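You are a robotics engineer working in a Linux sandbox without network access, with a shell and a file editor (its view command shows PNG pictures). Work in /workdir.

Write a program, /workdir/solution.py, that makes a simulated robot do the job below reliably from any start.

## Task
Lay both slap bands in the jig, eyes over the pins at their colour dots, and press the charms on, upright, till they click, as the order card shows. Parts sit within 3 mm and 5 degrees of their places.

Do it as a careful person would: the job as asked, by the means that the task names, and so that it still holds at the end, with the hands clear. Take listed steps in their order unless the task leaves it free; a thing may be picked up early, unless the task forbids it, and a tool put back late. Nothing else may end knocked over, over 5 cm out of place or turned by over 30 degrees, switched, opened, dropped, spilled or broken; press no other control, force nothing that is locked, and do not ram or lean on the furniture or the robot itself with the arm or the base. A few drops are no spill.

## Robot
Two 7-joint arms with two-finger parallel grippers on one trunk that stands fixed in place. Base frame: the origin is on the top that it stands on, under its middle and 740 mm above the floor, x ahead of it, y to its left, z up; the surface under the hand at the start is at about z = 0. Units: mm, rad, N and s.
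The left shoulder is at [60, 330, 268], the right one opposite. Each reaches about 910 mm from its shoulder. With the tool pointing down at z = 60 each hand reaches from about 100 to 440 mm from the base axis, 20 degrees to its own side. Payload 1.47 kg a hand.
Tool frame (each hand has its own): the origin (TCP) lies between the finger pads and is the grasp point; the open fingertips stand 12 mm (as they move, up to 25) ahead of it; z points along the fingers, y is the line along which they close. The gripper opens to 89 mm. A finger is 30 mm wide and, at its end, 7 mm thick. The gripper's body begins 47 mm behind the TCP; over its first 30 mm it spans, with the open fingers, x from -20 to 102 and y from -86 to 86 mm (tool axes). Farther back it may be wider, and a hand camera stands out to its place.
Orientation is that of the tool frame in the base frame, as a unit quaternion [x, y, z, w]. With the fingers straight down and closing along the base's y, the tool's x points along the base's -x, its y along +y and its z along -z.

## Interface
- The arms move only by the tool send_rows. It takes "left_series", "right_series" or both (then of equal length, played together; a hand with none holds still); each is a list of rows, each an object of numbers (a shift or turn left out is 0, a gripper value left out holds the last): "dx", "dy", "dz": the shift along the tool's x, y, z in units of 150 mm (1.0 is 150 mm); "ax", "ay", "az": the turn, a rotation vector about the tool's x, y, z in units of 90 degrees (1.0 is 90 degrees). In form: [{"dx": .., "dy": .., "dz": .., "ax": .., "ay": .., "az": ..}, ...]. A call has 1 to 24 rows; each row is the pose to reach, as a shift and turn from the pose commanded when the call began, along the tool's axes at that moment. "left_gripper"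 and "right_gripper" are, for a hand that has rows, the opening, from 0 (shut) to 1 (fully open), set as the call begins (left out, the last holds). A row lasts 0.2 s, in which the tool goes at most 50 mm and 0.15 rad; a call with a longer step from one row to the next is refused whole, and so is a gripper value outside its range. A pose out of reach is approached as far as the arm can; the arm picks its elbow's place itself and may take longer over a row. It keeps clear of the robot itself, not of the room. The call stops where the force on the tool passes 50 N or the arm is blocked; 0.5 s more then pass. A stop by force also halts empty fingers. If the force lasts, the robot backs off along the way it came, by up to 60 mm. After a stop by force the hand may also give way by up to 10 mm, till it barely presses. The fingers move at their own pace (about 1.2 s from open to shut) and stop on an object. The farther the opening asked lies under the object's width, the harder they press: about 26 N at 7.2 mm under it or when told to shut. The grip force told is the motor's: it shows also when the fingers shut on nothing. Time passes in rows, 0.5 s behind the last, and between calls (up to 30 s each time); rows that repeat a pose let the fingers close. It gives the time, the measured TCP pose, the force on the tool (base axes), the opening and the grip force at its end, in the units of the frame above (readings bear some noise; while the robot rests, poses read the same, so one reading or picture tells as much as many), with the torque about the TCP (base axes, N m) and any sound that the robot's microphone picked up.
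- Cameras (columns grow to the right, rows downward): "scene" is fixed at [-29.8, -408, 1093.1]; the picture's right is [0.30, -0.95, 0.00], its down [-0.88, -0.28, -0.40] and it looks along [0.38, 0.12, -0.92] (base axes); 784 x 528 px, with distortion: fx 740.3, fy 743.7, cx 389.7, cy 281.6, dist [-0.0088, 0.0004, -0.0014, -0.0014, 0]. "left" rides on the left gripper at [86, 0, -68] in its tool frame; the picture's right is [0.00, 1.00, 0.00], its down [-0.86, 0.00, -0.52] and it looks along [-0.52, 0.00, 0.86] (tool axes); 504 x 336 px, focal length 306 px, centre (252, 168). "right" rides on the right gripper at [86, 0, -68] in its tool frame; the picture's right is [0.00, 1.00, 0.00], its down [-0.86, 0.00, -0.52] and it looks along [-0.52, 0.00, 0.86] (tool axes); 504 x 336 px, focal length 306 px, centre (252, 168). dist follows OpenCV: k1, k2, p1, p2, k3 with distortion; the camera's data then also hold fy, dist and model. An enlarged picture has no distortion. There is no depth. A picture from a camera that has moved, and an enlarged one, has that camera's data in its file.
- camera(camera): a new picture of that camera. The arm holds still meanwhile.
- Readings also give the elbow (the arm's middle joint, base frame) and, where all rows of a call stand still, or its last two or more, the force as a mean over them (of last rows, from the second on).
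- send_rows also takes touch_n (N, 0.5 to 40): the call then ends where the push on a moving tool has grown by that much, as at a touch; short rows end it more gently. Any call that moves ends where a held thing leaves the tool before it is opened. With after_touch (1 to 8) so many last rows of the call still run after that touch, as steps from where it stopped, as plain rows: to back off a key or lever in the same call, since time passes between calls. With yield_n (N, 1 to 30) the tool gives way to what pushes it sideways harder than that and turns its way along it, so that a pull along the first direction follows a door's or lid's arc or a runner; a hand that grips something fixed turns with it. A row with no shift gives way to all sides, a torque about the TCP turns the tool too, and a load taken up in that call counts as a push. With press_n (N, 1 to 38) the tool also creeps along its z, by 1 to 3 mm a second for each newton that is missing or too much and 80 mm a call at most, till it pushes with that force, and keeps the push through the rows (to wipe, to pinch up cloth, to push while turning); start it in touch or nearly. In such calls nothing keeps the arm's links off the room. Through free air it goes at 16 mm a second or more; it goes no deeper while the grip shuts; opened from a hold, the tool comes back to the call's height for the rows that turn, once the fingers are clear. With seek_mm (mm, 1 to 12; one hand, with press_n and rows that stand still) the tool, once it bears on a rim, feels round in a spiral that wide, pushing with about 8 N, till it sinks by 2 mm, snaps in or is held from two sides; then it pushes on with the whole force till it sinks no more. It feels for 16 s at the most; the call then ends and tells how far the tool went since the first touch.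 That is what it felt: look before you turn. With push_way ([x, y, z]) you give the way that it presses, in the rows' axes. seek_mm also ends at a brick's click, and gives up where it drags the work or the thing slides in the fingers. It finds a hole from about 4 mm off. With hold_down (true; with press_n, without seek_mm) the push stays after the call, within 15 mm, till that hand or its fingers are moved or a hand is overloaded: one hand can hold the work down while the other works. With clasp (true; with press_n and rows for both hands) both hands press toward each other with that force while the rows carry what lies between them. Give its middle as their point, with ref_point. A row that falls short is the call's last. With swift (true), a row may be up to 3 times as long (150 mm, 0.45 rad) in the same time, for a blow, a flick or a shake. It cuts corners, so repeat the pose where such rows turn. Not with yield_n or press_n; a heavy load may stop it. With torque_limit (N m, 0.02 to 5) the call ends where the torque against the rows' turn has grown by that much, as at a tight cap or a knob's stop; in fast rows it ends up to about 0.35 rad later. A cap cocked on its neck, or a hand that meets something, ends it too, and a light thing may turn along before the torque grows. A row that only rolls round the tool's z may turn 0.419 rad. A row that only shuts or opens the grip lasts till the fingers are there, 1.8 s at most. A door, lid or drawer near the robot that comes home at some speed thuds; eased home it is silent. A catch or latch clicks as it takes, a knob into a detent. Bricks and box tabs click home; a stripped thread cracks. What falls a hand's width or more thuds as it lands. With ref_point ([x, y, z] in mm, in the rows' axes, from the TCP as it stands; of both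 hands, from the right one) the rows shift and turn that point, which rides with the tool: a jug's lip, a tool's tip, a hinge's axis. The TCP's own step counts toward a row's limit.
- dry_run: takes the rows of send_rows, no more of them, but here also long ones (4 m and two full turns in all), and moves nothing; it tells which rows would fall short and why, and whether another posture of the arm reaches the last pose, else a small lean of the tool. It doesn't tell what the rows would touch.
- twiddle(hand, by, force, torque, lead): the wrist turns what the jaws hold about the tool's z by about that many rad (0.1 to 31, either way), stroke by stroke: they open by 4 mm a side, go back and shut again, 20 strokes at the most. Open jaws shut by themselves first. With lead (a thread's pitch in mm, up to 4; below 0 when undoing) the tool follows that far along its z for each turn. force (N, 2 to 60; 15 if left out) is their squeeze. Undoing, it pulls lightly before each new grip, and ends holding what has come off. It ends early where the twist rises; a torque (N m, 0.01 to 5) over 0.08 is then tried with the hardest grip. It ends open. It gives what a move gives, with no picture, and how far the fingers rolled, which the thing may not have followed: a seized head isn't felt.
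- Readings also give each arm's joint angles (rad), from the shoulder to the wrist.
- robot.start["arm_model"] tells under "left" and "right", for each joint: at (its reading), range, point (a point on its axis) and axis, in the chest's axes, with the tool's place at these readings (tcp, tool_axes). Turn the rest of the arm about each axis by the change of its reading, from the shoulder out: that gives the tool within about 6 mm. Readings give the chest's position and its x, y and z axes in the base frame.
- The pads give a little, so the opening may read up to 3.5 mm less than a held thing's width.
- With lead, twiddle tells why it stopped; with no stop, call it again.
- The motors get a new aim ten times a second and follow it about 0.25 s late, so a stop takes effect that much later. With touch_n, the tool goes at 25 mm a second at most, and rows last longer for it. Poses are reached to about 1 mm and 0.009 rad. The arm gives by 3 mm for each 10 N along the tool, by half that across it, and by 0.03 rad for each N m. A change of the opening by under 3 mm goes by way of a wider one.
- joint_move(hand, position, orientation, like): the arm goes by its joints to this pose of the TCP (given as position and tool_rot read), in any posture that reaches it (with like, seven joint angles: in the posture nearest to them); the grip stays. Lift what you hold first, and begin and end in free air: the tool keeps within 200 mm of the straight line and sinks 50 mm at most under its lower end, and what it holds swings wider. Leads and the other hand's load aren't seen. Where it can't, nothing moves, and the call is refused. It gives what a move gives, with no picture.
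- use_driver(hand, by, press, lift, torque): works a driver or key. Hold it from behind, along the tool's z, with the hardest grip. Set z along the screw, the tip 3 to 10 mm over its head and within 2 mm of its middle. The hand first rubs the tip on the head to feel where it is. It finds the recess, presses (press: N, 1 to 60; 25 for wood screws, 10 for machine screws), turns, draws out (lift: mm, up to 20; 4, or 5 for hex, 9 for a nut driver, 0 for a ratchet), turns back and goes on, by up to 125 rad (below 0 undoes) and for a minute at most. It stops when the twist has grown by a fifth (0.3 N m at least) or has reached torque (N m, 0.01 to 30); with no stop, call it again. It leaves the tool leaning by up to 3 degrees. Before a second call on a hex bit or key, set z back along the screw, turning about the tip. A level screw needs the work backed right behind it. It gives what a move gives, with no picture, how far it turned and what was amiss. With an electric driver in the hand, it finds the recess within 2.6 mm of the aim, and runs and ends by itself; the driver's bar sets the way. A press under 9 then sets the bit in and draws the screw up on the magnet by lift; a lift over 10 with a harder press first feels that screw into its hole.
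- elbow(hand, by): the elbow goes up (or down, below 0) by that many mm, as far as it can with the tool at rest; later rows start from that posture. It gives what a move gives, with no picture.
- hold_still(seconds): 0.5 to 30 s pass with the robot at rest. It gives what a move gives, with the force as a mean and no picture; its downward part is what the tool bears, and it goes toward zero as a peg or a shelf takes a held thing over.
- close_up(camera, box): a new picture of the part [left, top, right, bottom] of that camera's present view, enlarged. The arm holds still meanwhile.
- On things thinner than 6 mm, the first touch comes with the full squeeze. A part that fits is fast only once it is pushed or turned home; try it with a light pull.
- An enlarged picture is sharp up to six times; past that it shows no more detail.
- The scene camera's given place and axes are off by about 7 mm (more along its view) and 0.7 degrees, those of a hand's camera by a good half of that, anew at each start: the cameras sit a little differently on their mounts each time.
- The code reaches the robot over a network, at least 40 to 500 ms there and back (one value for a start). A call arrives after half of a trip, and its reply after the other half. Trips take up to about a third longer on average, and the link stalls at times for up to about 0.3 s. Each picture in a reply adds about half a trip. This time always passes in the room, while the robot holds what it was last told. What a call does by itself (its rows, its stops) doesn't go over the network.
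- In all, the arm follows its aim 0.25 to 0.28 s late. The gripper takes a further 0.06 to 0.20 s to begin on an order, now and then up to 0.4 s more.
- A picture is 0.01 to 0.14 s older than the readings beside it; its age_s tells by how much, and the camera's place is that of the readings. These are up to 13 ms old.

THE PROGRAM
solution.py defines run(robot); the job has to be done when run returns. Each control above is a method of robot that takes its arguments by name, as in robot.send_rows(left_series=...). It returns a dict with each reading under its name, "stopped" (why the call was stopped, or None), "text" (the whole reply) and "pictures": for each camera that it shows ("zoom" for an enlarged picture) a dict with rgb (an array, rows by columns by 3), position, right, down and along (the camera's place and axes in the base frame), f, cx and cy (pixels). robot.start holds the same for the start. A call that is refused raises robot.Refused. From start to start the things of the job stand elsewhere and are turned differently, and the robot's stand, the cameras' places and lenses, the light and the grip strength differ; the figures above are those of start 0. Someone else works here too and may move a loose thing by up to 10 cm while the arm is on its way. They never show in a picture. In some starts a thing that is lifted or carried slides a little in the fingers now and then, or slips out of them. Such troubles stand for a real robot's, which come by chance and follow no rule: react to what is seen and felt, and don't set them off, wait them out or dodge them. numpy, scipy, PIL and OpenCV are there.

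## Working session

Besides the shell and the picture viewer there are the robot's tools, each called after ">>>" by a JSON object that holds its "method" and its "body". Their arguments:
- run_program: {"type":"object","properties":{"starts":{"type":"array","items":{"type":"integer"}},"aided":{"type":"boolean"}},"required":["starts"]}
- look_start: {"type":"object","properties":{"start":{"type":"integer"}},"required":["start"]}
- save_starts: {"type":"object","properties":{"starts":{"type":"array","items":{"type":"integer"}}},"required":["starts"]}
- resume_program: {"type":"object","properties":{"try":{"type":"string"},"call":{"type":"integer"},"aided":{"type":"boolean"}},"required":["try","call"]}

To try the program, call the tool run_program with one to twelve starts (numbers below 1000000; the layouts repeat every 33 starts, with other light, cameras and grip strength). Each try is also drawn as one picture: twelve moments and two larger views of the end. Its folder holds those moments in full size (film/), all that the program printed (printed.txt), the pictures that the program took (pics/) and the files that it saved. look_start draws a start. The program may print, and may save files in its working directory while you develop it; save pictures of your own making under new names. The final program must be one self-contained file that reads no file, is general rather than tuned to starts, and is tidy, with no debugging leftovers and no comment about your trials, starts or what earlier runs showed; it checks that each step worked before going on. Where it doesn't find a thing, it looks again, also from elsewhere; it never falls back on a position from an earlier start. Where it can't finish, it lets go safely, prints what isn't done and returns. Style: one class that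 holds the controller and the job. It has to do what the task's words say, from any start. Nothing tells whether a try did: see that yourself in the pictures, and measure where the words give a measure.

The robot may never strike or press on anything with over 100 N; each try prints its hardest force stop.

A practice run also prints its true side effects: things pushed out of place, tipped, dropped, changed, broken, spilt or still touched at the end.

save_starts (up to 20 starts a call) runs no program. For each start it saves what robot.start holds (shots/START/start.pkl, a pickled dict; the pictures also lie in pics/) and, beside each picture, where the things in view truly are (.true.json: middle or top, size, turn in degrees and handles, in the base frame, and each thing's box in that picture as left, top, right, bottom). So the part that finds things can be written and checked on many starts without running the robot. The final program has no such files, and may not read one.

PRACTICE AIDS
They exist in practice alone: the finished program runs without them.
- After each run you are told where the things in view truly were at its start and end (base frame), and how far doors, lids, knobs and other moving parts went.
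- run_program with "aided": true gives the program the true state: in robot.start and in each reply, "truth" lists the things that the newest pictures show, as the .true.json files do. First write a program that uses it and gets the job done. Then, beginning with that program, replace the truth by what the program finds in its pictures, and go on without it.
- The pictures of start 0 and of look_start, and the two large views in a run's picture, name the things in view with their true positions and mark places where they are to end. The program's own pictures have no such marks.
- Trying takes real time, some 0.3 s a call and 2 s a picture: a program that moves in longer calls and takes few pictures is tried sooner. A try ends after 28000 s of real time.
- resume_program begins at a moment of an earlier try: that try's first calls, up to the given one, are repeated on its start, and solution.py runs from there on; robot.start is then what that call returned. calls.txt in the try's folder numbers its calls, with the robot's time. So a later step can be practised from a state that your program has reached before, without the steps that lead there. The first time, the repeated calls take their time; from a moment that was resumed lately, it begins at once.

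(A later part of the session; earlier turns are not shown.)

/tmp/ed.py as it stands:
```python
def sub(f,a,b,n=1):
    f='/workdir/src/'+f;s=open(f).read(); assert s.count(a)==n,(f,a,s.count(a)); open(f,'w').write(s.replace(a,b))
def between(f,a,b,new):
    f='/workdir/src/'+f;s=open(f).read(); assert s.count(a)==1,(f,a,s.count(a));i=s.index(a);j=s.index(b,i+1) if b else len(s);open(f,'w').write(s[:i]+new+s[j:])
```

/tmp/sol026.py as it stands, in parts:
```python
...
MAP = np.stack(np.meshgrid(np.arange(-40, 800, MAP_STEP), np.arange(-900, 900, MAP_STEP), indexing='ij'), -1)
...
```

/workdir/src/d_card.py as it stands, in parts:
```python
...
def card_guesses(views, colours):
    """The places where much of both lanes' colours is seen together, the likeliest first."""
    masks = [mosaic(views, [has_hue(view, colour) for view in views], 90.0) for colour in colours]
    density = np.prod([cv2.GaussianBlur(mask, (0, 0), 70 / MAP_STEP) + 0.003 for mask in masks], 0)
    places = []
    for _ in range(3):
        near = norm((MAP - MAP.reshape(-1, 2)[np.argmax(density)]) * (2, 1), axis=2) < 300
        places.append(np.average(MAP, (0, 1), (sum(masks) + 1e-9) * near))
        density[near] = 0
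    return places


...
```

```bash
cd /tmp; cat > e15.py <<'EOF'
from ed import *
sub('d_card.py','''        near = norm((MAP - MAP.reshape(-1, 2)[np.argmax(density)]) * (2, 1), axis=2) < 300
        places.append(np.average(MAP, (0, 1), (sum(masks) + 1e-9) * near))
        density[near] = 0
''','''        way = MAP - MAP.reshape(-1, 2)[np.argmax(density)]
        places.append(np.average(MAP, (0, 1), (sum(masks) + 1e-9) * (norm(way * (2, 1), axis=2) < 300)))
        density[norm(way, axis=2) < 400] = 0
''')
EOF
python3 e15.py; cd /workdir; grep -n -E "seat_band|check_band|lay_band BAND|follow_jig|laid_band|_run_code BAND" runs/026_start104/log.txt | grep -v -E "pic |travel|look_down" | awk '/fit seat_band/{c++; if(c%5!=1) next} {print}' | cut -c1-210 | sed -n 1,75p
```

```text
66:   fit lay_band BAND 119.1 19.6 21.6 y-92.89 t0.1 d[0.2 0.1 1. ] s0.83 [1.0, 0.3, 0.8, 1.0, 1.0, 1.0, 0.8, 0.7, 0.0]
72:   fit seat_band BAND 302.4 -200.9 97.2 y-89.74 t0.4 d[2.4 0.2 2.1] s0.94 [1.0, 0.0, 0.0, 1.0, 1.0, 1.0, 1.0, 0.6, 0.0]
77:   fit follow_jig JIG 302.9 -149.8 20.8 y-89.74 t0.1 d[0.2 0.1 0.8] s0.93 [0.9, 0.0, 0.0, 1.0, 0.0, 0.0, 1.0]
79:#85 t144.0 seat_band/settle L2 [339.5, -147.0, 56.9] F[0.1, 0.3, 0.1] w24.6  
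80:#86 t146.5 lay_band/seat_band L9 [339.0, -147.8, 49.4] F[0.5, -1.0, -0.7] w24.6 {'touch_n': 3.0} ["stopped in row 7 (left hand): the force on the tool changed by as much as was asked; the commanded pose now 
83:   fit seat_band BAND 300.6 -201.0 94.1 y-89.63 t0.5 d[ 0.1 -0.   0.1] s0.95 [1.0, 0.0, 0.0, 1.0, 1.0, 1.0, 1.0, 0.7, 0.0]
88:   fit follow_jig JIG 303.0 -149.6 20.7 y-89.75 t0.1 d[-0.2  0.1  0.7] s0.85 [0.8, 0.0, 0.0, 0.8, 0.0, 0.0, 0.9]
90:#92 t153.8 seat_band/settle L2 [338.4, -146.4, 56.6] F[0.4, 0.1, -0.7] w24.6  
91:#93 t156.1 lay_band/seat_band L9 [338.2, -147.3, 50.4] F[-0.3, -1.3, 0.4] w25.3 {'touch_n': 3.0} ["stopped in row 7 (left hand): the force on the tool changed by as much as was asked; the commanded pose now 
94:   fit seat_band BAND 303.2 -199.8 95.5 y-89.79 t0.4 d[0.1 0.  0.1] s0.97 [1.0, 0.0, 0.0, 1.0, 1.0, 1.0, 1.0, 0.8, 0.0]
99:   fit follow_jig JIG 303.1 -149.8 20.7 y-89.70 t0.1 d[0.1 0.1 0.7] s0.90 [0.8, 0.0, 0.0, 1.0, 0.0, 0.0, 0.9]
101:#99 t163.4 seat_band/settle L2 [338.9, -146.3, 56.3] F[0.0, 0.3, -0.3] w24.7  
102:#100 t165.7 lay_band/seat_band L9 [338.8, -146.7, 51.3] F[0.3, -0.3, 0.9] w24.7 {'touch_n': 3.0} ["stopped in row 6 (left hand): the force on the tool changed by as much as was asked; the commanded pose now
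103:#101 t169.1 lay_band/seat_band L2 [338.9, -147.5, 45.4] F[-0.9, 0.0, 0.7] w24.7 {'press_n': 4.0, 'seek_mm': 3.0} ['the left tool went since the first touch: [0.3, -0.6, -5.5]', 'stopped in row 2 (left hand)
108:   fit follow_jig JIG 302.7 -150.1 21.0 y-89.53 t0.0 d[ 0.3 -0.3  1. ] s0.78 [0.8, 0.6, 0.7, 0.7, 0.9, 0.8, 1.0]
109:   fit check_band BAND 338.1 -149.7 23.1 y-89.58 t0.0 d[-0.1 -0.7  0.1] s0.57 [0.9, 0.5, 0.4, 0.6, 0.5, 0.6, 0.6, 0.6, 0.5]
113:   fit follow_jig JIG 303.0 -150.2 21.1 y-89.68 t0.0 d[0.2 0.3 1.1] s0.91 [1.0, 0.7, 1.0, 1.0, 0.8, 1.0, 0.9]
114:   fit check_band BAND 340.0 -149.8 23.2 y-89.66 t0.0 d[-0.2  1.   0.2] s0.75 [0.9, 0.7, 0.6, 0.6, 1.0, 1.0, 0.8, 0.7, 0.6]
115:   fit check_band BAND 339.0 -149.5 25.3 y-89.63 t2.6 d[-0.5 -0.   2.3] s0.60 [1.0, 0.8, 0.5, 0.6, 0.5, 0.4, 0.5, 0.6, 0.5]
116:   check_band False cpu0.2
122:   fit lay_band BAND 339.2 -149.2 24.9 y-89.68 t0.1 d[-0.2 -0.1  0.6] s0.83 [1.0, 0.3, 1.0, 1.0, 1.0, 1.0, 0.7, 0.7, 0.0]
128:   fit seat_band BAND 303.9 -201.3 96.1 y-89.60 t0.5 d[2.6 0.1 2.3] s0.95 [1.0, 0.0, 0.0, 1.0, 1.0, 1.0, 1.0, 0.7, 0.0]
133:   fit follow_jig JIG 303.1 -149.5 20.6 y-89.72 t0.1 d[-0.7  0.1  0.6] s0.90 [0.9, 0.0, 0.0, 0.9, 0.0, 0.0, 0.9]
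135:#125 t208.2 seat_band/settle L2 [338.8, -146.6, 56.3] F[-0.6, 0.4, 0.0] w24.9  
136:#126 t210.7 lay_band/seat_band L9 [338.0, -147.4, 48.0] F[1.7, -1.8, 0.1] w24.9 {'touch_n': 3.0} ["stopped in row 7 (left hand): the force on the tool changed by as much as was asked; the commanded pose now
139:   fit seat_band BAND 302.9 -200.6 93.7 y-89.70 t0.2 d[0.1 0.  0.2] s0.95 [1.0, 0.0, 0.0, 1.0, 1.0, 1.0, 1.0, 0.7, 0.0]
144:   fit follow_jig JIG 302.8 -149.7 20.7 y-89.60 t0.1 d[ 0.2 -0.3  0.7] s0.90 [0.9, 0.0, 0.0, 0.9, 0.0, 0.0, 0.9]
146:#132 t217.9 seat_band/settle L2 [338.8, -147.0, 57.2] F[0.7, 0.0, -0.1] w24.9  
147:#133 t221.1 lay_band/seat_band L9 [339.1, -147.2, 45.9] F[0.2, -1.0, 0.3] w24.9 {'touch_n': 3.0} ["stopped in row 9 (left hand): the force on the tool changed by as much as was asked; the commanded pose now
152:   fit follow_jig JIG 302.4 -150.0 21.0 y-89.51 t0.1 d[ 0.2 -0.4  1. ] s0.77 [0.8, 0.6, 0.7, 0.8, 0.9, 0.8, 1.0]
153:   fit check_band BAND 338.0 -149.3 23.1 y-89.68 t0.0 d[-0.4 -0.4  0.1] s0.54 [0.9, 0.5, 0.5, 0.5, 0.6, 0.4, 0.6, 0.4, 0.5]
157:   fit follow_jig JIG 302.7 -149.7 21.1 y-89.66 t0.0 d[-0.2  0.3  1.1] s0.88 [1.0, 0.7, 0.9, 0.7, 0.8, 1.0, 1.0]
158:   fit check_band BAND 340.0 -149.1 23.3 y-89.73 t0.0 d[-0.4  1.4  0.3] s0.79 [0.9, 0.8, 0.6, 0.8, 1.0, 1.0, 0.8, 0.7, 0.7]
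159:   fit check_band BAND 339.0 -149.1 25.3 y-89.72 t2.4 d[-0.4  0.3  2.3] s0.60 [1.0, 0.8, 0.6, 0.6, 0.4, 0.5, 0.5, 0.4, 0.5]
160:   check_band False cpu0.2
166:   fit lay_band BAND 339.6 -149.3 25.0 y-89.73 t0.2 d[0.1 0.2 0.8] s0.88 [1.0, 0.7, 1.0, 1.0, 1.0, 1.0, 0.7, 0.7, 0.0]
172:   fit seat_band BAND 303.1 -199.5 94.3 y-89.55 t0.6 d[2.1 0.1 2.1] s0.88 [1.0, 0.0, 0.0, 1.0, 1.0, 1.0, 1.0, 0.8, 0.1]
177:   fit follow_jig JIG 302.6 -149.2 20.8 y-89.61 t0.1 d[-0.6 -0.   0.8] s0.88 [0.8, 0.0, 0.0, 0.9, 0.0, 0.0, 0.9]
179:#157 t259.3 seat_band/settle L2 [337.9, -147.9, 57.0] F[0.4, -0.8, -0.6] w24.7  
180:#158 t262.6 lay_band/seat_band L9 [338.5, -148.5, 45.2] F[0.2, -0.2, 1.0] w24.7 {'touch_n': 3.0} ["stopped in row 9 (left hand): the force on the tool changed by as much as was asked; the commanded pose now
185:   fit follow_jig JIG 302.0 -149.4 20.9 y-89.48 t0.0 d[ 0.2 -0.6  0.9] s0.79 [0.8, 0.6, 0.7, 0.8, 0.9, 0.8, 1.0]
186:   fit check_band BAND 337.5 -148.6 23.1 y-89.48 t0.0 d[-0.4 -0.6  0.1] s0.46 [0.9, 0.4, 0.5, 0.4, 0.3, 0.4, 0.3, 0.4, 0.4]
190:   fit follow_jig JIG 302.7 -149.5 21.1 y-89.58 t0.0 d[0.1 0.6 1.1] s0.92 [1.0, 0.8, 1.0, 0.8, 0.9, 1.0, 1.0]
191:   fit check_band BAND 339.8 -148.7 23.2 y-89.48 t0.0 d[-0.5  1.2  0.2] s0.78 [0.9, 0.8, 0.8, 0.8, 0.9, 0.9, 0.7, 0.6, 0.6]
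192:   fit check_band BAND 338.5 -148.5 25.6 y-89.49 t3.5 d[-0.7 -0.1  2.6] s0.52 [1.0, 0.8, 0.5, 0.4, 0.5, 0.5, 0.4, 0.3, 0.4]
193:   check_band False cpu0.2
199:   fit lay_band BAND 339.1 -148.5 24.9 y-89.56 t0.2 d[ 0.2 -0.   0.9] s0.85 [1.0, 0.3, 1.0, 1.0, 1.0, 1.0, 0.8, 0.7, 0.0]
205:   fit seat_band BAND 302.0 -201.1 94.9 y-89.39 t0.6 d[2.3 0.2 2. ] s0.89 [1.0, 0.0, 0.0, 1.0, 1.0, 1.0, 1.0, 0.8, 0.0]
210:   fit follow_jig JIG 302.3 -149.0 20.7 y-89.55 t0.1 d[-0.5 -0.3  0.7] s0.90 [0.9, 0.0, 0.0, 0.9, 0.0, 0.0, 0.9]
212:#182 t300.8 seat_band/settle L2 [338.0, -147.4, 56.3] F[0.5, 0.9, 0.1] w25.2  
213:#183 t303.6 lay_band/seat_band L9 [338.7, -148.2, 45.5] F[1.0, -0.7, 1.1] w25.2 {'touch_n': 3.0} 
218:   fit follow_jig JIG 301.9 -149.1 20.9 y-89.40 t0.0 d[ 0.1 -0.4  0.9] s0.80 [0.8, 0.6, 0.9, 0.7, 0.9, 0.8, 1.0]
219:   fit check_band BAND 336.8 -148.6 23.1 y-89.53 t0.0 d[-0.2 -1.1  0.1] s0.56 [0.9, 0.5, 0.5, 0.5, 0.5, 0.4, 0.6, 0.6, 0.6]
223:   fit follow_jig JIG 302.6 -149.3 21.3 y-89.55 t0.0 d[0.2 0.7 1.3] s0.93 [1.0, 0.7, 0.9, 1.0, 0.8, 1.0, 1.0]
224:   fit check_band BAND 339.2 -148.6 23.2 y-89.55 t0.0 d[-0.4  0.5  0.2] s0.66 [0.9, 0.5, 0.6, 0.7, 0.8, 0.8, 0.6, 0.6, 0.5]
225:   fit check_band BAND 337.9 -148.4 25.8 y-89.54 t2.2 d[-0.6 -0.7  2.8] s0.57 [1.0, 0.8, 0.5, 0.5, 0.5, 0.4, 0.4, 0.5, 0.5]
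226:   check_band False cpu0.2
232:   fit lay_band BAND 338.5 -148.7 25.2 y-89.59 t0.1 d[0.6 0.3 0.8] s0.84 [1.0, 0.5, 1.0, 1.0, 1.0, 1.0, 0.7, 0.6, 0.0]
238:   fit seat_band BAND 302.0 -199.8 95.4 y-89.40 t0.5 d[2.1 0.1 2.3] s0.87 [1.0, 0.0, 0.0, 1.0, 1.0, 1.0, 1.0, 0.7, 0.0]
243:   fit follow_jig JIG 302.2 -148.6 20.7 y-89.46 t0.1 d[-0.7 -0.4  0.7] s0.93 [0.9, 0.0, 0.0, 1.0, 0.0, 0.0, 1.0]
245:#207 t341.2 seat_band/settle L2 [338.6, -147.0, 56.4] F[0.6, 0.3, 0.2] w25.0  
246:#208 t344.1 lay_band/seat_band L9 [337.9, -148.0, 45.2] F[1.3, -0.3, 0.5] w25.0 {'touch_n': 3.0} ["stopped in row 9 (left hand): the force on the tool changed by as much as was asked; the commanded pose now
251:   fit follow_jig JIG 301.6 -148.9 20.9 y-89.30 t0.0 d[ 0.3 -0.6  0.9] s0.77 [0.8, 0.6, 0.7, 0.7, 0.9, 0.8, 1.0]
252:   fit check_band BAND 336.5 -148.2 23.1 y-89.53 t0.0 d[-0.3 -1.1  0.1] s0.56 [0.9, 0.7, 0.5, 0.6, 0.6, 0.3, 0.5, 0.5, 0.5]
256:   fit follow_jig JIG 302.2 -149.1 21.2 y-89.42 t0.0 d[0.3 0.6 1.2] s0.91 [1.0, 0.6, 1.0, 1.0, 0.7, 1.0, 1.0]
257:   fit check_band BAND 338.7 -148.3 23.3 y-89.49 t0.0 d[-0.5  0.5  0.3] s0.78 [0.9, 0.8, 0.8, 0.9, 0.8, 1.0, 0.7, 0.6, 0.6]
258:   fit check_band BAND 337.6 -148.0 25.5 y-89.51 t2.5 d[-0.8 -0.6  2.5] s0.58 [1.0, 0.8, 0.4, 0.7, 0.5, 0.5, 0.5, 0.5, 0.5]
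259:   check_band False cpu0.2
265:   fit lay_band BAND 338.0 -148.3 25.2 y-89.48 t0.1 d[0.1 0.1 0.8] s0.86 [1.0, 0.6, 1.0, 1.0, 1.0, 1.0, 0.8, 0.6, 0.0]
271:   fit seat_band BAND 303.3 -201.4 93.9 y-89.15 t1.0 d[2.2 0.1 2.2] s0.96 [1.0, 0.0, 0.0, 1.0, 1.0, 1.0, 1.0, 0.8, 0.0]
276:   fit follow_jig JIG 302.3 -148.7 20.7 y-89.42 t0.1 d[-0.4  0.1  0.7] s0.91 [0.8, 0.0, 0.0, 0.9, 0.0, 0.0, 1.0]
278:#232 t382.1 seat_band/settle L2 [337.5, -145.1, 56.7] F[0.9, 0.5, -0.8] w24.9  
279:#233 t385.0 lay_band/seat_band L9 [337.7, -145.9, 46.6] F[0.0, -0.1, 1.3] w24.9 {'touch_n': 3.0} 
284:   fit follow_jig JIG 301.7 -148.8 20.9 y-89.29 t0.0 d[ 0.1 -0.7  0.9] s0.79 [0.8, 0.6, 0.7, 0.8, 0.9, 0.8, 1.0]
285:   fit check_band BAND 336.8 -148.1 23.1 y-89.37 t0.0 d[-0.3 -0.9  0.1] s0.52 [0.9, 0.4, 0.4, 0.5, 0.6, 0.3, 0.5, 0.5, 0.5]
```

```bash
cd /workdir; for r in runs/02[56]_start*; do echo "== $r"; grep -E "fit calibrate" $r/log.txt | cut -c18-200; grep -E "fit seat_band" $r/log.txt | awk 'NR%5==1' | grep -o "d\[.*s[01].[0-9]*" | head -4 | tr '\n' ' '; echo; done 2>&1 | cut -c1-190
```

```text
== runs/025_start24
JIG 322.6 -167.3 19.2 y-19.32 t0.0 d[ 0.4 -0.8 -0.8] s0.85 [0.6, 0.8, 1.0, 0.9, 0.9, 0.9, 0.9] seat -0.8 -0.9 3.1 y0.08 t0.2
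JIG 322.6 -167.1 20.1 y-19.23 t0.0 d[-0.1  0.1  0.1] s0.85 [0.7, 0.7, 0.9, 0.9, 0.9, 0.9, 0.9] seat -4.5 1.9 -0.6 y-0.15 t0.2
d[0.5 0.6 1.4] s0.97 d[ 0.2 -0.2  0.5] s0.98 
== runs/025_start27
JIG 292.2 -179.9 19.8 y18.85 t0.0 d[ 3.6 -5.  -0.2] s0.87 [0.7, 1.0, 0.9, 0.9, 0.8, 0.9, 0.9] seat 5.5 3.0 3.7 y0.11 t0.1
JIG 292.5 -179.9 19.6 y19.11 t0.0 d[ 0.2 -0.1 -0.4] s0.94 [0.8, 1.0, 1.0, 0.9, 0.9, 1.0, 1.0] seat 2.2 3.7 3.0 y-0.14 t0.4
d[-0.   0.6  0.4] s0.96 d[0.5 0.5 0.9] s0.95 
== runs/025_start30
JIG 260.2 -143.5 19.6 y144.04 t0.0 d[ 1.9  0.7 -0.4] s0.77 [0.5, 0.7, 0.9, 0.9, 0.8, 0.9, 0.8] seat -0.9 2.2 -7.4 y-0.07 t0.2
JIG 260.5 -143.2 20.0 y144.28 t0.0 d[-0.1 -0.4  0. ] s0.89 [0.9, 0.9, 0.7, 0.9, 1.0, 0.9, 0.9] seat 1.5 -0.8 -5.8 y-0.03 t0.1
d[-0.9  0.2  1.5] s0.95 d[-0.6 -0.2  1.7] s0.96 
== runs/025_start31
JIG 308.6 239.3 19.8 y20.49 t0.0 d[-6.6 -0.8 -0.2] s0.97 [1.0, 1.0, 1.0, 1.0, 0.9, 1.0, 1.0] seat 1.8 3.1 -10.2 y0.35 t0.1
JIG 309.0 239.1 19.7 y20.98 t0.0 d[ 0.3 -0.3 -0.3] s0.83 [0.6, 0.8, 0.9, 0.9, 0.8, 0.9, 0.9] seat -4.9 -3.7 -0.4 y-0.36 t0.1
d[-0.4  0.   1. ] s0.99 d[-0.2 -0.8  1.2] s0.97 
== runs/025_start32
JIG 263.1 -172.1 19.4 y-173.19 t0.0 d[ 3.8  2.5 -0.6] s0.89 [0.7, 0.9, 0.9, 1.0, 0.9, 0.9, 0.9] seat -2.8 1.5 -10.4 y0.19 t0.4
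JIG 263.2 -172.0 20.2 y-173.68 t0.0 d[-0.  -0.1  0.2] s0.76 [0.4, 0.6, 0.9, 0.8, 0.8, 0.8, 0.9] seat 1.8 -1.6 3.2 y0.23 t0.3
d[ 0.9 -1.2  2.1] s0.98 d[0.1 0.  0.2] s1.00 d[-0. -0. -0.] s0.98 d[-0.  -0.3  0.5] s0.97 
== runs/025_start51
JIG 327.9 -240.3 19.6 y10.70 t0.0 d[ 1.1 -3.6 -0.4] s0.83 [0.5, 0.9, 1.0, 0.8, 0.9, 0.8, 0.9] seat 0.5 2.1 -0.7 y-0.19 t0.4
JIG 328.0 -240.2 19.8 y10.55 t0.0 d[ 0.1  0.1 -0.2] s0.84 [0.6, 0.8, 1.0, 0.8, 0.8, 0.9, 0.9] seat 1.3 -0.5 3.5 y-0.06 t0.4
d[0.4 0.3 1.1] s0.93 d[-0.5 -0.2  1. ] s0.95 
== runs/025_start56
JIG 302.8 -249.9 19.8 y-90.10 t0.0 d[ 1.9 -0.2 -0.2] s0.96 [0.9, 0.9, 1.0, 1.0, 1.0, 0.9, 1.0] seat -0.8 0.9 -5.8 y-0.28 t0.3
JIG 303.0 -250.0 19.4 y-90.20 t0.0 d[ 0.1  0.2 -0.6] s0.92 [0.9, 0.9, 0.9, 1.0, 1.0, 0.9, 0.9] seat -0.9 1.9 -4.5 y0.20 t0.2
d[-0.4  0.1  0.4] s0.92 d[-0.1 -0.3  1.1] s0.98 
== runs/026_start100
JIG 278.2 -132.9 20.0 y-173.34 t0.0 d[ 0.3  0.9 -0. ] s0.70 [0.4, 0.6, 0.9, 0.8, 0.7, 0.7, 0.7] seat 0.3 -0.9 8.6 y0.13 t0.2
JIG 278.4 -132.8 19.6 y-173.17 t0.0 d[-0.2 -0.1 -0.4] s0.88 [0.7, 0.9, 0.9, 0.9, 0.9, 0.9, 1.0] seat 2.8 0.9 -6.9 y-0.32 t0.3
d[ 1.1 -0.8  1.5] s0.95 d[ 1.  -0.1  1.7] s0.95 
== runs/026_start102
JIG 321.1 292.4 19.9 y-172.19 t0.0 d[ 0.5 -3.6 -0.1] s0.87 [0.9, 0.9, 0.8, 0.9, 0.8, 0.9, 0.9] seat -1.8 2.2 -0.8 y0.15 t0.4
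JIG 320.9 292.6 19.5 y-172.78 t0.0 d[ 0.1 -0.3 -0.5] s0.91 [0.8, 0.9, 0.9, 0.9, 0.9, 0.9, 1.0] seat 1.5 -2.1 -3.0 y-0.04 t0.0
d[ 0.2 -0.2  1.1] s0.97 d[ 0.1 -0.3  0.9] s0.98 d[-0.1  0.  -2.3] s0.99 
== runs/026_start103
JIG 303.2 -149.8 19.9 y-90.38 t0.0 d[-1.7 -1.2 -0.1] s0.88 [0.8, 0.8, 1.0, 0.9, 0.9, 0.8, 1.0] seat -2.0 -3.5 -1.2 y0.71 t0.3
JIG 303.4 -150.0 20.3 y-90.41 t0.0 d[0.2 0.2 0.3] s0.94 [0.8, 1.0, 1.0, 0.9, 1.0, 0.9, 1.0] seat 3.3 -1.5 -11.2 y0.68 t0.2
d[0.5 0.1 1.4] s0.96 d[0.9 0.2 1.1] s0.97 d[ 0. -0.  0.] s0.97 d[ 0.5 -0.2  1.6] s0.98 
== runs/026_start104
JIG 302.7 -149.4 20.1 y-89.60 t0.0 d[ 2.  -3.8  0.1] s0.77 [0.5, 0.7, 0.9, 0.8, 0.8, 0.7, 0.9] seat -1.1 -2.3 0.3 y-0.18 t0.5
JIG 302.9 -149.6 21.3 y-89.70 t0.0 d[0.2 0.2 1.3] s0.91 [0.8, 0.9, 0.9, 0.9, 0.9, 0.9, 1.0] seat -0.6 -3.3 -12.3 y-0.20 t0.3
d[2.4 0.2 2.1] s0.94 d[ 0.1 -0.   0.1] s0.95 d[0.1 0.  0.1] s0.97 d[2.6 0.1 2.3] s0.95 
== runs/026_start105

== runs/026_start106
JIG 282.5 -216.1 19.4 y-162.50 t0.0 d[ 6.4  3.1 -0.6] s0.74 [0.5, 0.7, 0.7, 0.9, 0.8, 0.8, 0.9] seat -3.3 1.5 -2.4 y0.14 t0.7
JIG 283.1 -215.9 19.4 y-161.87 t0.0 d[-0.6 -0.  -0.6] s0.90 [0.7, 1.0, 0.9, 0.9, 0.9, 0.9, 1.0] seat 0.9 -3.4 1.5 y-0.13 t0.2
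d[-0.4  0.7  0.7] s0.95 d[ 0.1 -0.6  0.8] s0.97 d[0.1 0.  0.1] s0.97 d[0. 0. 0.] s0.96 
== runs/026_start112
JIG 288.5 278.1 19.6 y173.34 t0.1 d[-3.8 -2.8 -0.4] s0.91 [0.8, 0.9, 0.9, 1.0, 1.0, 0.9, 0.9] seat -1.2 3.9 -2.2 y-0.32 t0.1
JIG 288.8 278.2 20.4 y173.25 t0.0 d[-0.2 -0.2  0.4] s0.90 [0.7, 0.9, 0.9, 1.0, 0.9, 0.9, 1.0] seat 2.6 3.3 -2.5 y-0.21 t0.2
d[0.6 0.4 0.6] s0.96 d[ 0.3 -1.1  0.5] s0.97 
== runs/026_start113
JIG 273.6 -242.4 20.1 y-170.12 t0.0 d[0.6 5.1 0.1] s0.70 [0.2, 0.7, 0.9, 0.8, 0.8, 0.7, 0.8] seat -0.2 1.8 1.2 y-0.51 t0.5
JIG 273.6 -242.7 20.1 y-171.05 t0.0 d[0.  0.2 0.1] s0.89 [0.7, 0.8, 0.8, 0.9, 0.9, 0.9, 1.0] seat 1.5 2.1 -7.7 y-0.46 t0.0
d[ 1.3 -1.   1.7] s0.93 d[-1.1 -0.9  1.2] s0.91 d[-0.5 -0.8  1.3] s0.89 d[-0.1  0.   0.3] s0.91 
== runs/026_start118
JIG 307.0 -114.5 19.1 y-178.21 t0.0 d[-4.4 -4.3 -0.9] s0.90 [0.8, 0.9, 0.9, 0.9, 0.9, 1.0, 0.9] seat 4.2 -1.1 -1.6 y-0.15 t0.3
JIG 307.1 -114.2 19.7 y-177.75 t0.0 d[-0.1 -0.2 -0.3] s0.92 [0.9, 0.9, 1.0, 0.9, 0.9, 0.9, 0.9] seat -1.7 1.3 0.1 y-0.35 t0.2
d[-0.4  0.1 -4.1] s0.95 d[ 0.1  0.  -0.4] s0.95 d[ 0.  0. -0.] s0.93 d[-0.2 -0.7  0.5] s0.98 
== runs/026_start120
JIG 330.8 -162.5 19.5 y39.05 t0.0 d[ 4.7  0.4 -0.5] s0.83 [0.7, 0.8, 0.9, 0.9, 0.8, 0.8, 0.9] seat 0.9 -4.5 7.7 y-0.04 t0.4
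JIG 331.1 -162.7 19.9 y38.68 t0.0 d[ 0.1 -0.4 -0.1] s0.79 [0.7, 0.7, 0.9, 0.9, 0.7, 0.8, 0.8] seat 3.7 0.9 -1.6 y-0.19 t0.4
d[1.  0.1 1.4] s0.89 d[ 0.1 -0.1  1. ] s0.99 
== runs/026_start121
JIG 275.8 -181.3 19.5 y-7.48 t0.0 d[-1.9 -0.  -0.5] s0.87 [0.7, 0.9, 1.0, 0.9, 0.9, 0.8, 0.9] seat -3.5 -1.2 -1.7 y-0.02 t0.2
JIG 276.0 -181.0 20.0 y-7.51 t0.0 d[ 0.2  0.3 -0. ] s0.88 [0.7, 0.9, 0.9, 0.9, 0.9, 0.9, 0.9] seat 1.3 4.2 6.4 y0.00 t0.2
d[0.4 0.3 1.4] s0.95 d[ 0.2 -0.5  0.6] s1.00 
== runs/026_start99
JIG 259.9 -244.5 19.7 y74.89 t0.0 d[ 1.5 -5.1 -0.3] s0.83 [0.7, 0.8, 0.9, 0.9, 0.8, 0.9, 0.9] seat 4.1 -0.4 -3.7 y0.05 t0.6
JIG 259.9 -244.6 19.9 y74.63 t0.0 d[-0.  -0.  -0.1] s0.89 [0.8, 0.9, 1.0, 0.9, 0.9, 1.0, 0.9] seat 1.8 -1.6 7.9 y0.16 t0.3
d[ 0.4 -0.7  1.5] s0.96 d[0.9 0.4 1. ] s0.93 
```

```bash
cd /workdir; ls; ls runs | tail -15; wc -l src/*.py; cat dev/build.sh
```

```text
dev
pics
plot_layouts.py
runs
shots
solution.py
src
src_v1
src_v2
src_v3
src_v4
src_v5
src_v5b
src_v6
src_v7
start0
v
025_start32
025_start51
025_start56
026_start100
026_start102
026_start103
026_start104
026_start105
026_start106
026_start112
026_start113
026_start118
026_start120
026_start121
026_start99
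   144 src/a_head.py
   167 src/b_vision.py
   127 src/c_survey.py
   108 src/d_card.py
   198 src/e_charm.py
   350 src/f_ctrl.py
   245 src/g_find.py
   586 src/h_job.py
  1925 total
#!/bin/bash
cd /workdir; cat src/[a-h]_*.py > solution.py
[ "$1" = final ] || cat dev/tail.py >> solution.py
python3 -c "import ast;ast.parse(open('solution.py').read())" && wc -l solution.py
```

```bash
cd /workdir; cat src/a_head.py src/b_vision.py
```

```text
"""Lays two slap bands in their jig and presses charms onto them as the order card shows.

Everything is found with the two hand cameras. Lengths are in mm, angles in rad, poses are 4 x 4
matrices in the base frame. The x axis of the jig and of a band runs from the eye to the far end;
the y axis of a charm points to the top of its sign. The origin of each lies in its top face.
"""
from contextlib import contextmanager, suppress
from functools import lru_cache
from itertools import islice, product
from types import SimpleNamespace as Thing

import cv2
import numpy as np
from numpy import radians as rad
from numpy.linalg import inv, norm
from scipy import ndimage
from scipy.spatial.transform import Rotation

SIDE = {'left': 1, 'right': -1}
OTHER = {'left': 'right', 'right': 'left'}
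PICTURE = np.array([504, 336])
CAMERA_PLACE = (86.5, 0.0, -68.0)

JIG_TOP = 20.0
LANES = (36.0, -36.0)
EYE_X = -104.0
STUDS_X = -76.0 + 28.0 * np.arange(7)
DOTS = np.array([[-128.0, y, 0.0] for y in LANES])
GUIDES = np.array([[108.0, y + side * 16.8, 2.5] for y in LANES for side in (1, -1)])
BAND_THICK, BAND_WIDTH, REST_TOP, RIDGE_X = 3.0, 25.0, 16.0, 70.0
CHARM_THICK, CHARM_WIDTH, BOARD_TOP = 10.0, 20.0, 7.0
CHARM_LEVELS = CHARM_THICK + np.array([0.0, BOARD_TOP, JIG_TOP, JIG_TOP + BAND_THICK])
LEANING, FALLEN = rad(11), rad(58)


# ---------------------------------------------------------------- geometry

def wrap(angle, period=2 * np.pi):
    return (angle + period / 2) % period - period / 2


def frame(shift=(0, 0, 0), turn=(0, 0, 0)):
    pose = np.eye(4)
    pose[:3, :3] = Rotation.from_rotvec(turn).as_matrix()
    pose[:3, 3] = shift
    return pose


def level(place, yaw):
    return frame(place, (0, 0, yaw))


def tool(place, yaw, pitch=0.0):
    """A tool that points down, with its camera on the side that yaw names."""
    return level(place, yaw) @ frame(turn=(np.pi, 0, 0)) @ frame(turn=(0, pitch, 0))


def heading(pose):
    return np.arctan2(pose[1, 0], pose[0, 0])


def tilt(pose):
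    return np.arccos(np.clip(pose[2, 2], -1, 1))


def facing(pose):
    """The way over the table to which a pose leans."""
    return np.arctan2(pose[1, 2], pose[0, 2])


def turn_between(a, b):
    return Rotation.from_matrix(a[:3, :3].T @ b[:3, :3]).as_rotvec()


def carry(pose, points):
    return np.asarray(points, float) @ pose[:3, :3].T + pose[:3, 3]


def raised(pose, by):
    return frame((0, 0, by)) @ pose


def apart(a, b):
    """The distance over the table between two poses."""
    return norm(a[:2, 3] - b[:2, 3])


def lattice(xs, ys, zs):
    return np.array(list(product(xs, ys, zs)), float)


def ring(x, y, z, radius, angles=np.arange(0, 360, 10)):
    a = rad(angles)
    return np.c_[x + radius * np.cos(a), y + radius * np.sin(a), np.full(len(a), z)]


def tip_reach(opening):
    """How far the fingertips stand ahead of the TCP."""
    return np.sqrt(55.0 ** 2 - ((opening - 18.0) / 2) ** 2) - 29.6


def finger_corners(opening, side):
    """A convex body around one finger, in tool axes."""
    inner, tip = opening / 2, tip_reach(opening)
    return np.vstack([lattice((-15, 15), (side * inner, side * (inner + thick)), [tip - back])
                      for back, thick in ((0, 7), (28, 15), (62, 34))])


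# ---------------------------------------------------------------- shapes of the parts

def outline(points, hole=False, convex=True, weight=1.0, crease=False):
    """An outline where the thing's own colour ends or, for a crease, where the colour changes at all."""
    return Thing(points=np.asarray(points, float), sign=-1 if hole else 1, convex=convex, weight=weight, crease=crease)


def band_corners():
    quarter = np.arange(0, 91, 15)
    corners = ((1, 1, 8.5, 0), (-1, 1, 6.0, 90), (-1, -1, 6.0, 180), (1, -1, 8.5, 270))
    return np.vstack([ring(sx * (115 - r), sy * (BAND_WIDTH / 2 - r), z, r, a + quarter)
                      for sx, sy, r, a in corners for z in (-0.3, 0.3 - BAND_THICK)])


def stud_outline(x):
    return outline(np.vstack([ring(x, 0, 3.6, 2.75), ring(x, 0, 5.0, 1.6)]), hole=True)


JIG = Thing(body=lattice(np.arange(-120, 121, 16), (-66, -8, 8, 66), [0]),
            parts=[outline(lattice((-139.7, 139.7), (-74.7, 74.7), (-0.5, -19.5)), weight=0.4)]
            + [outline(ring(*dot, 6.0), hole=True) for dot in DOTS]
            + [outline(guide + lattice((-3.9, 3.9), (-3.5, 3.5), (-2.5, 2.3)), hole=True) for guide in GUIDES])
BAND = Thing(body=lattice(np.arange(-90, 107, 7), (-7, 7), [0]),
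             parts=[outline(band_corners()), outline(ring(EYE_X, 0, -1.5, 3.0), hole=True)]
             + [stud_outline(x) for x in STUDS_X])
LAID_BAND = Thing(body=BAND.body, parts=[BAND.parts[0], stud_outline(EYE_X), *BAND.parts[2:]])
BAND_BACK = Thing(body=BAND.body, parts=BAND.parts[:2])
RIM = Thing(body=ring(0, 0, 0, 8.3),
            parts=[outline(np.vstack([ring(0, 0, z, r, np.arange(0, 360, 5))
                                      for z, r in ((0, 9), (-1, 10), (-9.4, 10))]), crease=True),
                   outline(ring(0, 0, 0, 9, np.arange(0, 360, 5)), weight=0.5, crease=True)])
BLANK = Thing(body=RIM.body,
              parts=[outline(np.vstack([RIM.parts[0].points, ring(0, 0, -CHARM_THICK, 9.4)]), crease=True)]
              + [outline(ring(0, 0, z, 3.4), crease=True) for z in (0, -CHARM_THICK)])
CHARM_MIDDLE = np.array([0, 0, -CHARM_THICK / 2])
CHARM_BODY, BAND_BODY = RIM.parts[0].points, lattice(np.linspace(-115, 115, 13), (-12.5, 12.5), (0, -BAND_THICK))


# ---------------------------------------------------------------- pictures

def project(view, points):
    """Pixel places and depths of points given in the base frame."""
    seen = carry(inv(view.eye), points)
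    depth = np.maximum(seen[..., 2], 1.0)
    return seen[..., :2] / depth[..., None] * view.f + view.centre, depth


def ground(view, pixels, z):
    """Where the rays of these pixels meet the level z."""
    flat = (np.asarray(pixels, float) - view.centre) / view.f
    rays = np.concatenate([flat, np.ones_like(flat[..., :1])], -1) @ view.eye[:3, :3].T
    return view.eye[:3, 3] + rays * (z - view.eye[2, 3]) / np.minimum(rays[..., 2:], -1e-3)


def at_height(view, pose, z):
    """The pose shifted along its line of sight to this height."""
    return frame(ground(view, project(view, pose[:3, 3])[0], z) - pose[:3, 3]) @ pose


def sample(image, pixels):
    pixels = np.asarray(pixels, np.float32)
    rows = pixels if pixels.ndim == 3 else pixels.reshape(1, -1, 2)
    values = cv2.remap(image, rows, None, cv2.INTER_LINEAR)
    return values.reshape(pixels.shape[:-1] + image.shape[2:])


def visible(view, pixels):
    return sample(view.clear, pixels) > 0.99


def hide(view, points, margin=2.0):
    """Leaves the convex body with these corners out of all later measurements in this view."""
    pixels, depth = project(view, points)
    rim = np.vstack([pixels + np.outer(margin * view.f / depth, way) for way in product((-1, 1), repeat=2)])
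    cv2.fillConvexPoly(view.clear, cv2.convexHull(np.clip(rim, -3e4, 3e4).astype(np.int32)), 0.0)


SHADED = np.float32([1, 1, 1, 2.5])


def tint(rgb):
    """Colour coordinates in which shade counts for little (and for more, once multiplied by SHADED)."""
    rgb = np.asarray(rgb, np.float32) + 10
    total = rgb.sum(-1, keepdims=True)
    return np.concatenate([rgb / total, 0.07 * np.log(total)], -1)


def camera_pose(picture):
    axes = Rotation.from_matrix(np.c_[picture['right'], picture['down'], picture['along']])
    return frame(picture['position'], axes.as_rotvec())


def make_view(picture, told, seat):
    """A picture made ready for measuring; seat is how its camera truly sits against the pose told for it."""
    rgb = np.asarray(picture['rgb'], np.float32)
    return Thing(rgb=rgb, tint=tint(cv2.GaussianBlur(rgb, (0, 0), 0.6)), told=told, eye=told @ seat,
                 f=picture['f'], centre=np.array([picture['cx'], picture['cy']]) - 0.5,
                 clear=np.ones(rgb.shape[:2], np.float32))


def trace(view, pose, part):
    """Points along a part's outline as this view sees it, and its directions there (object frame)."""
    points, rays = part.points, carry(pose, part.points) - view.eye[:3, 3]
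    if part.convex:
        shadow = rays[:, :2] / np.maximum(-rays[:, 2:], 1.0) * 100
        points = points[cv2.convexHull(shadow.astype(np.float32), returnPoints=False)[:, 0]]
    steps = np.roll(points, -1, 0) - points
    lengths = norm(steps, axis=1) + 1e-9
    run = np.r_[0, np.cumsum(lengths)]
    count = int(np.clip(run[-1] * view.f / norm(rays.mean(0)) / 2.5, 12, 240))
    at = (np.arange(count) + 0.5) * run[-1] / count
    index = np.searchsorted(run, at) - 1
    ways = steps[index] / lengths[index, None]
    return points[index] + ways * (at - run[index])[:, None], ways * part.sign


def find_edges(view, pose, model, reach):
    """Looks across the model's outlines, up to reach mm, for the place where its colour ends."""
    pixels, _ = project(view, carry(pose, model.body))
    pixels = pixels[visible(view, pixels)]
    colour = getattr(model, 'colour', None)
    if len(pixels) >= (3 if colour is None else 10):
        colour = np.median(sample(view.tint, pixels), 0)
    if colour is None:
        return None
    traces = [trace(view, pose, part) for part in model.parts]
    points, ways = (np.vstack(column) for column in zip(*traces))
    parts = np.repeat(np.arange(len(traces)), [len(t[0]) for t in traces])
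    pixels, depth = project(view, carry(pose, points))
    along = project(view, carry(pose, points + 0.1 * ways))[0] - pixels
    normals = np.c_[-along[:, 1], along[:, 0]] / (norm(along, axis=1, keepdims=True) + 1e-9)
    scale = view.f / depth
    span = np.maximum(reach * scale, 2.5)
    offsets = np.linspace(-1.4, 1.4, 29)
    lines = pixels[:, None] + normals[:, None] * (span[:, None] * offsets)[..., None]
    keep = visible(view, lines[:, 7:22]).all(1)
    if keep.sum() < 8:
        return None
    colours = sample(view.tint, lines[keep])
    foreign = np.minimum(norm(colours - colour, axis=2), 0.3)
    if hasattr(model, 'contrast'):
        foreign = sample(view.rgb, lines[keep]) @ model.contrast
        foreign *= 0.3 / max(np.median(np.ptp(foreign, axis=1)), 1.0)
    rise = ndimage.gaussian_filter1d(foreign, 1.3, axis=1, order=1)
    change = norm(ndimage.gaussian_filter1d(colours * SHADED, 1.3, axis=1, order=1), axis=2)
    rise = np.where(np.array([part.crease for part in model.parts])[parts[keep], None], change, rise)
    rise *= ndimage.minimum_filter1d(visible(view, lines[keep]), 5, axis=1)
    best = 4 + np.argmax((rise * (1 - 0.3 * offsets ** 2))[:, 4:-4], 1)
    before, peak, after = (rise[np.arange(len(best)), best + k] for k in (-1, 0, 1))
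    between = np.clip(0.5 * (before - after) / np.minimum(before - 2 * peak + after, -1e-9), -1, 1)
    found = pixels[keep] + normals[keep] * ((offsets[best] + 0.1 * between) * span[keep])[:, None]
    return Thing(view=view, points=points[keep], normals=normals[keep], found=found, parts=parts[keep],
                 scale=scale[keep], span=span[keep], sharp=peak > 0.004)


def fit(views, model, guess, spread, reaches=(6, 4, 2.5, 1.5, 1, 0.7), calibrate=False):
    """Fits a part's pose to its outlines in the views.

    spread tells how far the pose may lie from the guess (three shifts and three turns in the part's
    axes, the turns in degrees). With calibrate, the camera's seat on its mount is fitted too.
    The result holds the share of each outline that agrees with the pictures, and the points that do.
    """
    prior = np.r_[spread[:3], rad(spread[3:]), 0.5, [3.0] * 3 * calibrate, [0.01] * 3 * calibrate]
    weights = np.array([part.weight for part in model.parts])
    state = np.zeros(len(prior))

    def unpack(x):
        seat = frame(x[7:10], x[10:]) if calibrate else np.eye(4)
        return guess @ frame(x[:3], x[3:6]), seat

    def misses(x):
        pose, seat = unpack(x)
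        result = []
        for e, eye in edges:
            seen = carry(inv(eye @ seat) @ pose, e.points)
            pixels = seen[:, :2] / seen[:, 2:] * e.view.f + e.view.centre
            result.append(((pixels - e.found) * e.normals).sum(1) + x[6])
        return np.concatenate(result)

    for reach in reaches:
        pose, seat = unpack(state)
        edges = [(find_edges(Thing(**{**vars(v), 'eye': v.eye @ seat}), pose, model, reach), v.eye) for v in views]
        edges = [(e, eye) for e, eye in edges if e]
        if not edges:
            return Thing(pose=guess, seat=np.eye(4), agree=0 * weights, seen=0 * weights,
                         matched=np.empty((0, 3)), score=0.0)
        points, parts, scale, span, sharp = (np.concatenate([getattr(e, name) for e, _ in edges])
                                             for name in ('points', 'parts', 'scale', 'span', 'sharp'))
        trust = sharp * weights[parts] / (0.8 ** 2 + (0.15 * scale) ** 2)
        miss = misses(state)
        slopes = np.stack([misses(state + 1e-3 * step) - miss for step in np.diag(prior)], 1) * 1e3
        change = np.zeros(len(prior))
        for width in (0.8, 0.4, 0.25, 0.2):
            weight = trust / (1 + ((miss + slopes @ change) / (width * span)) ** 2)
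            change = -np.linalg.solve(slopes.T * weight @ slopes + np.eye(len(prior)),
                                      slopes.T * weight @ miss + state / prior)
        state = state + change * prior
    good = sharp & (np.abs(misses(state)) < 0.7 + 0.3 * scale)
    seen = np.bincount(parts, minlength=len(weights))
    agree = np.bincount(parts, good, len(weights)) / np.maximum(seen, 1)
    pose, seat = unpack(state)
    return Thing(pose=pose, seat=seat, agree=agree, seen=seen, matched=points[good],
                 score=float(np.average(agree, weights=np.minimum(seen, 12))))
```

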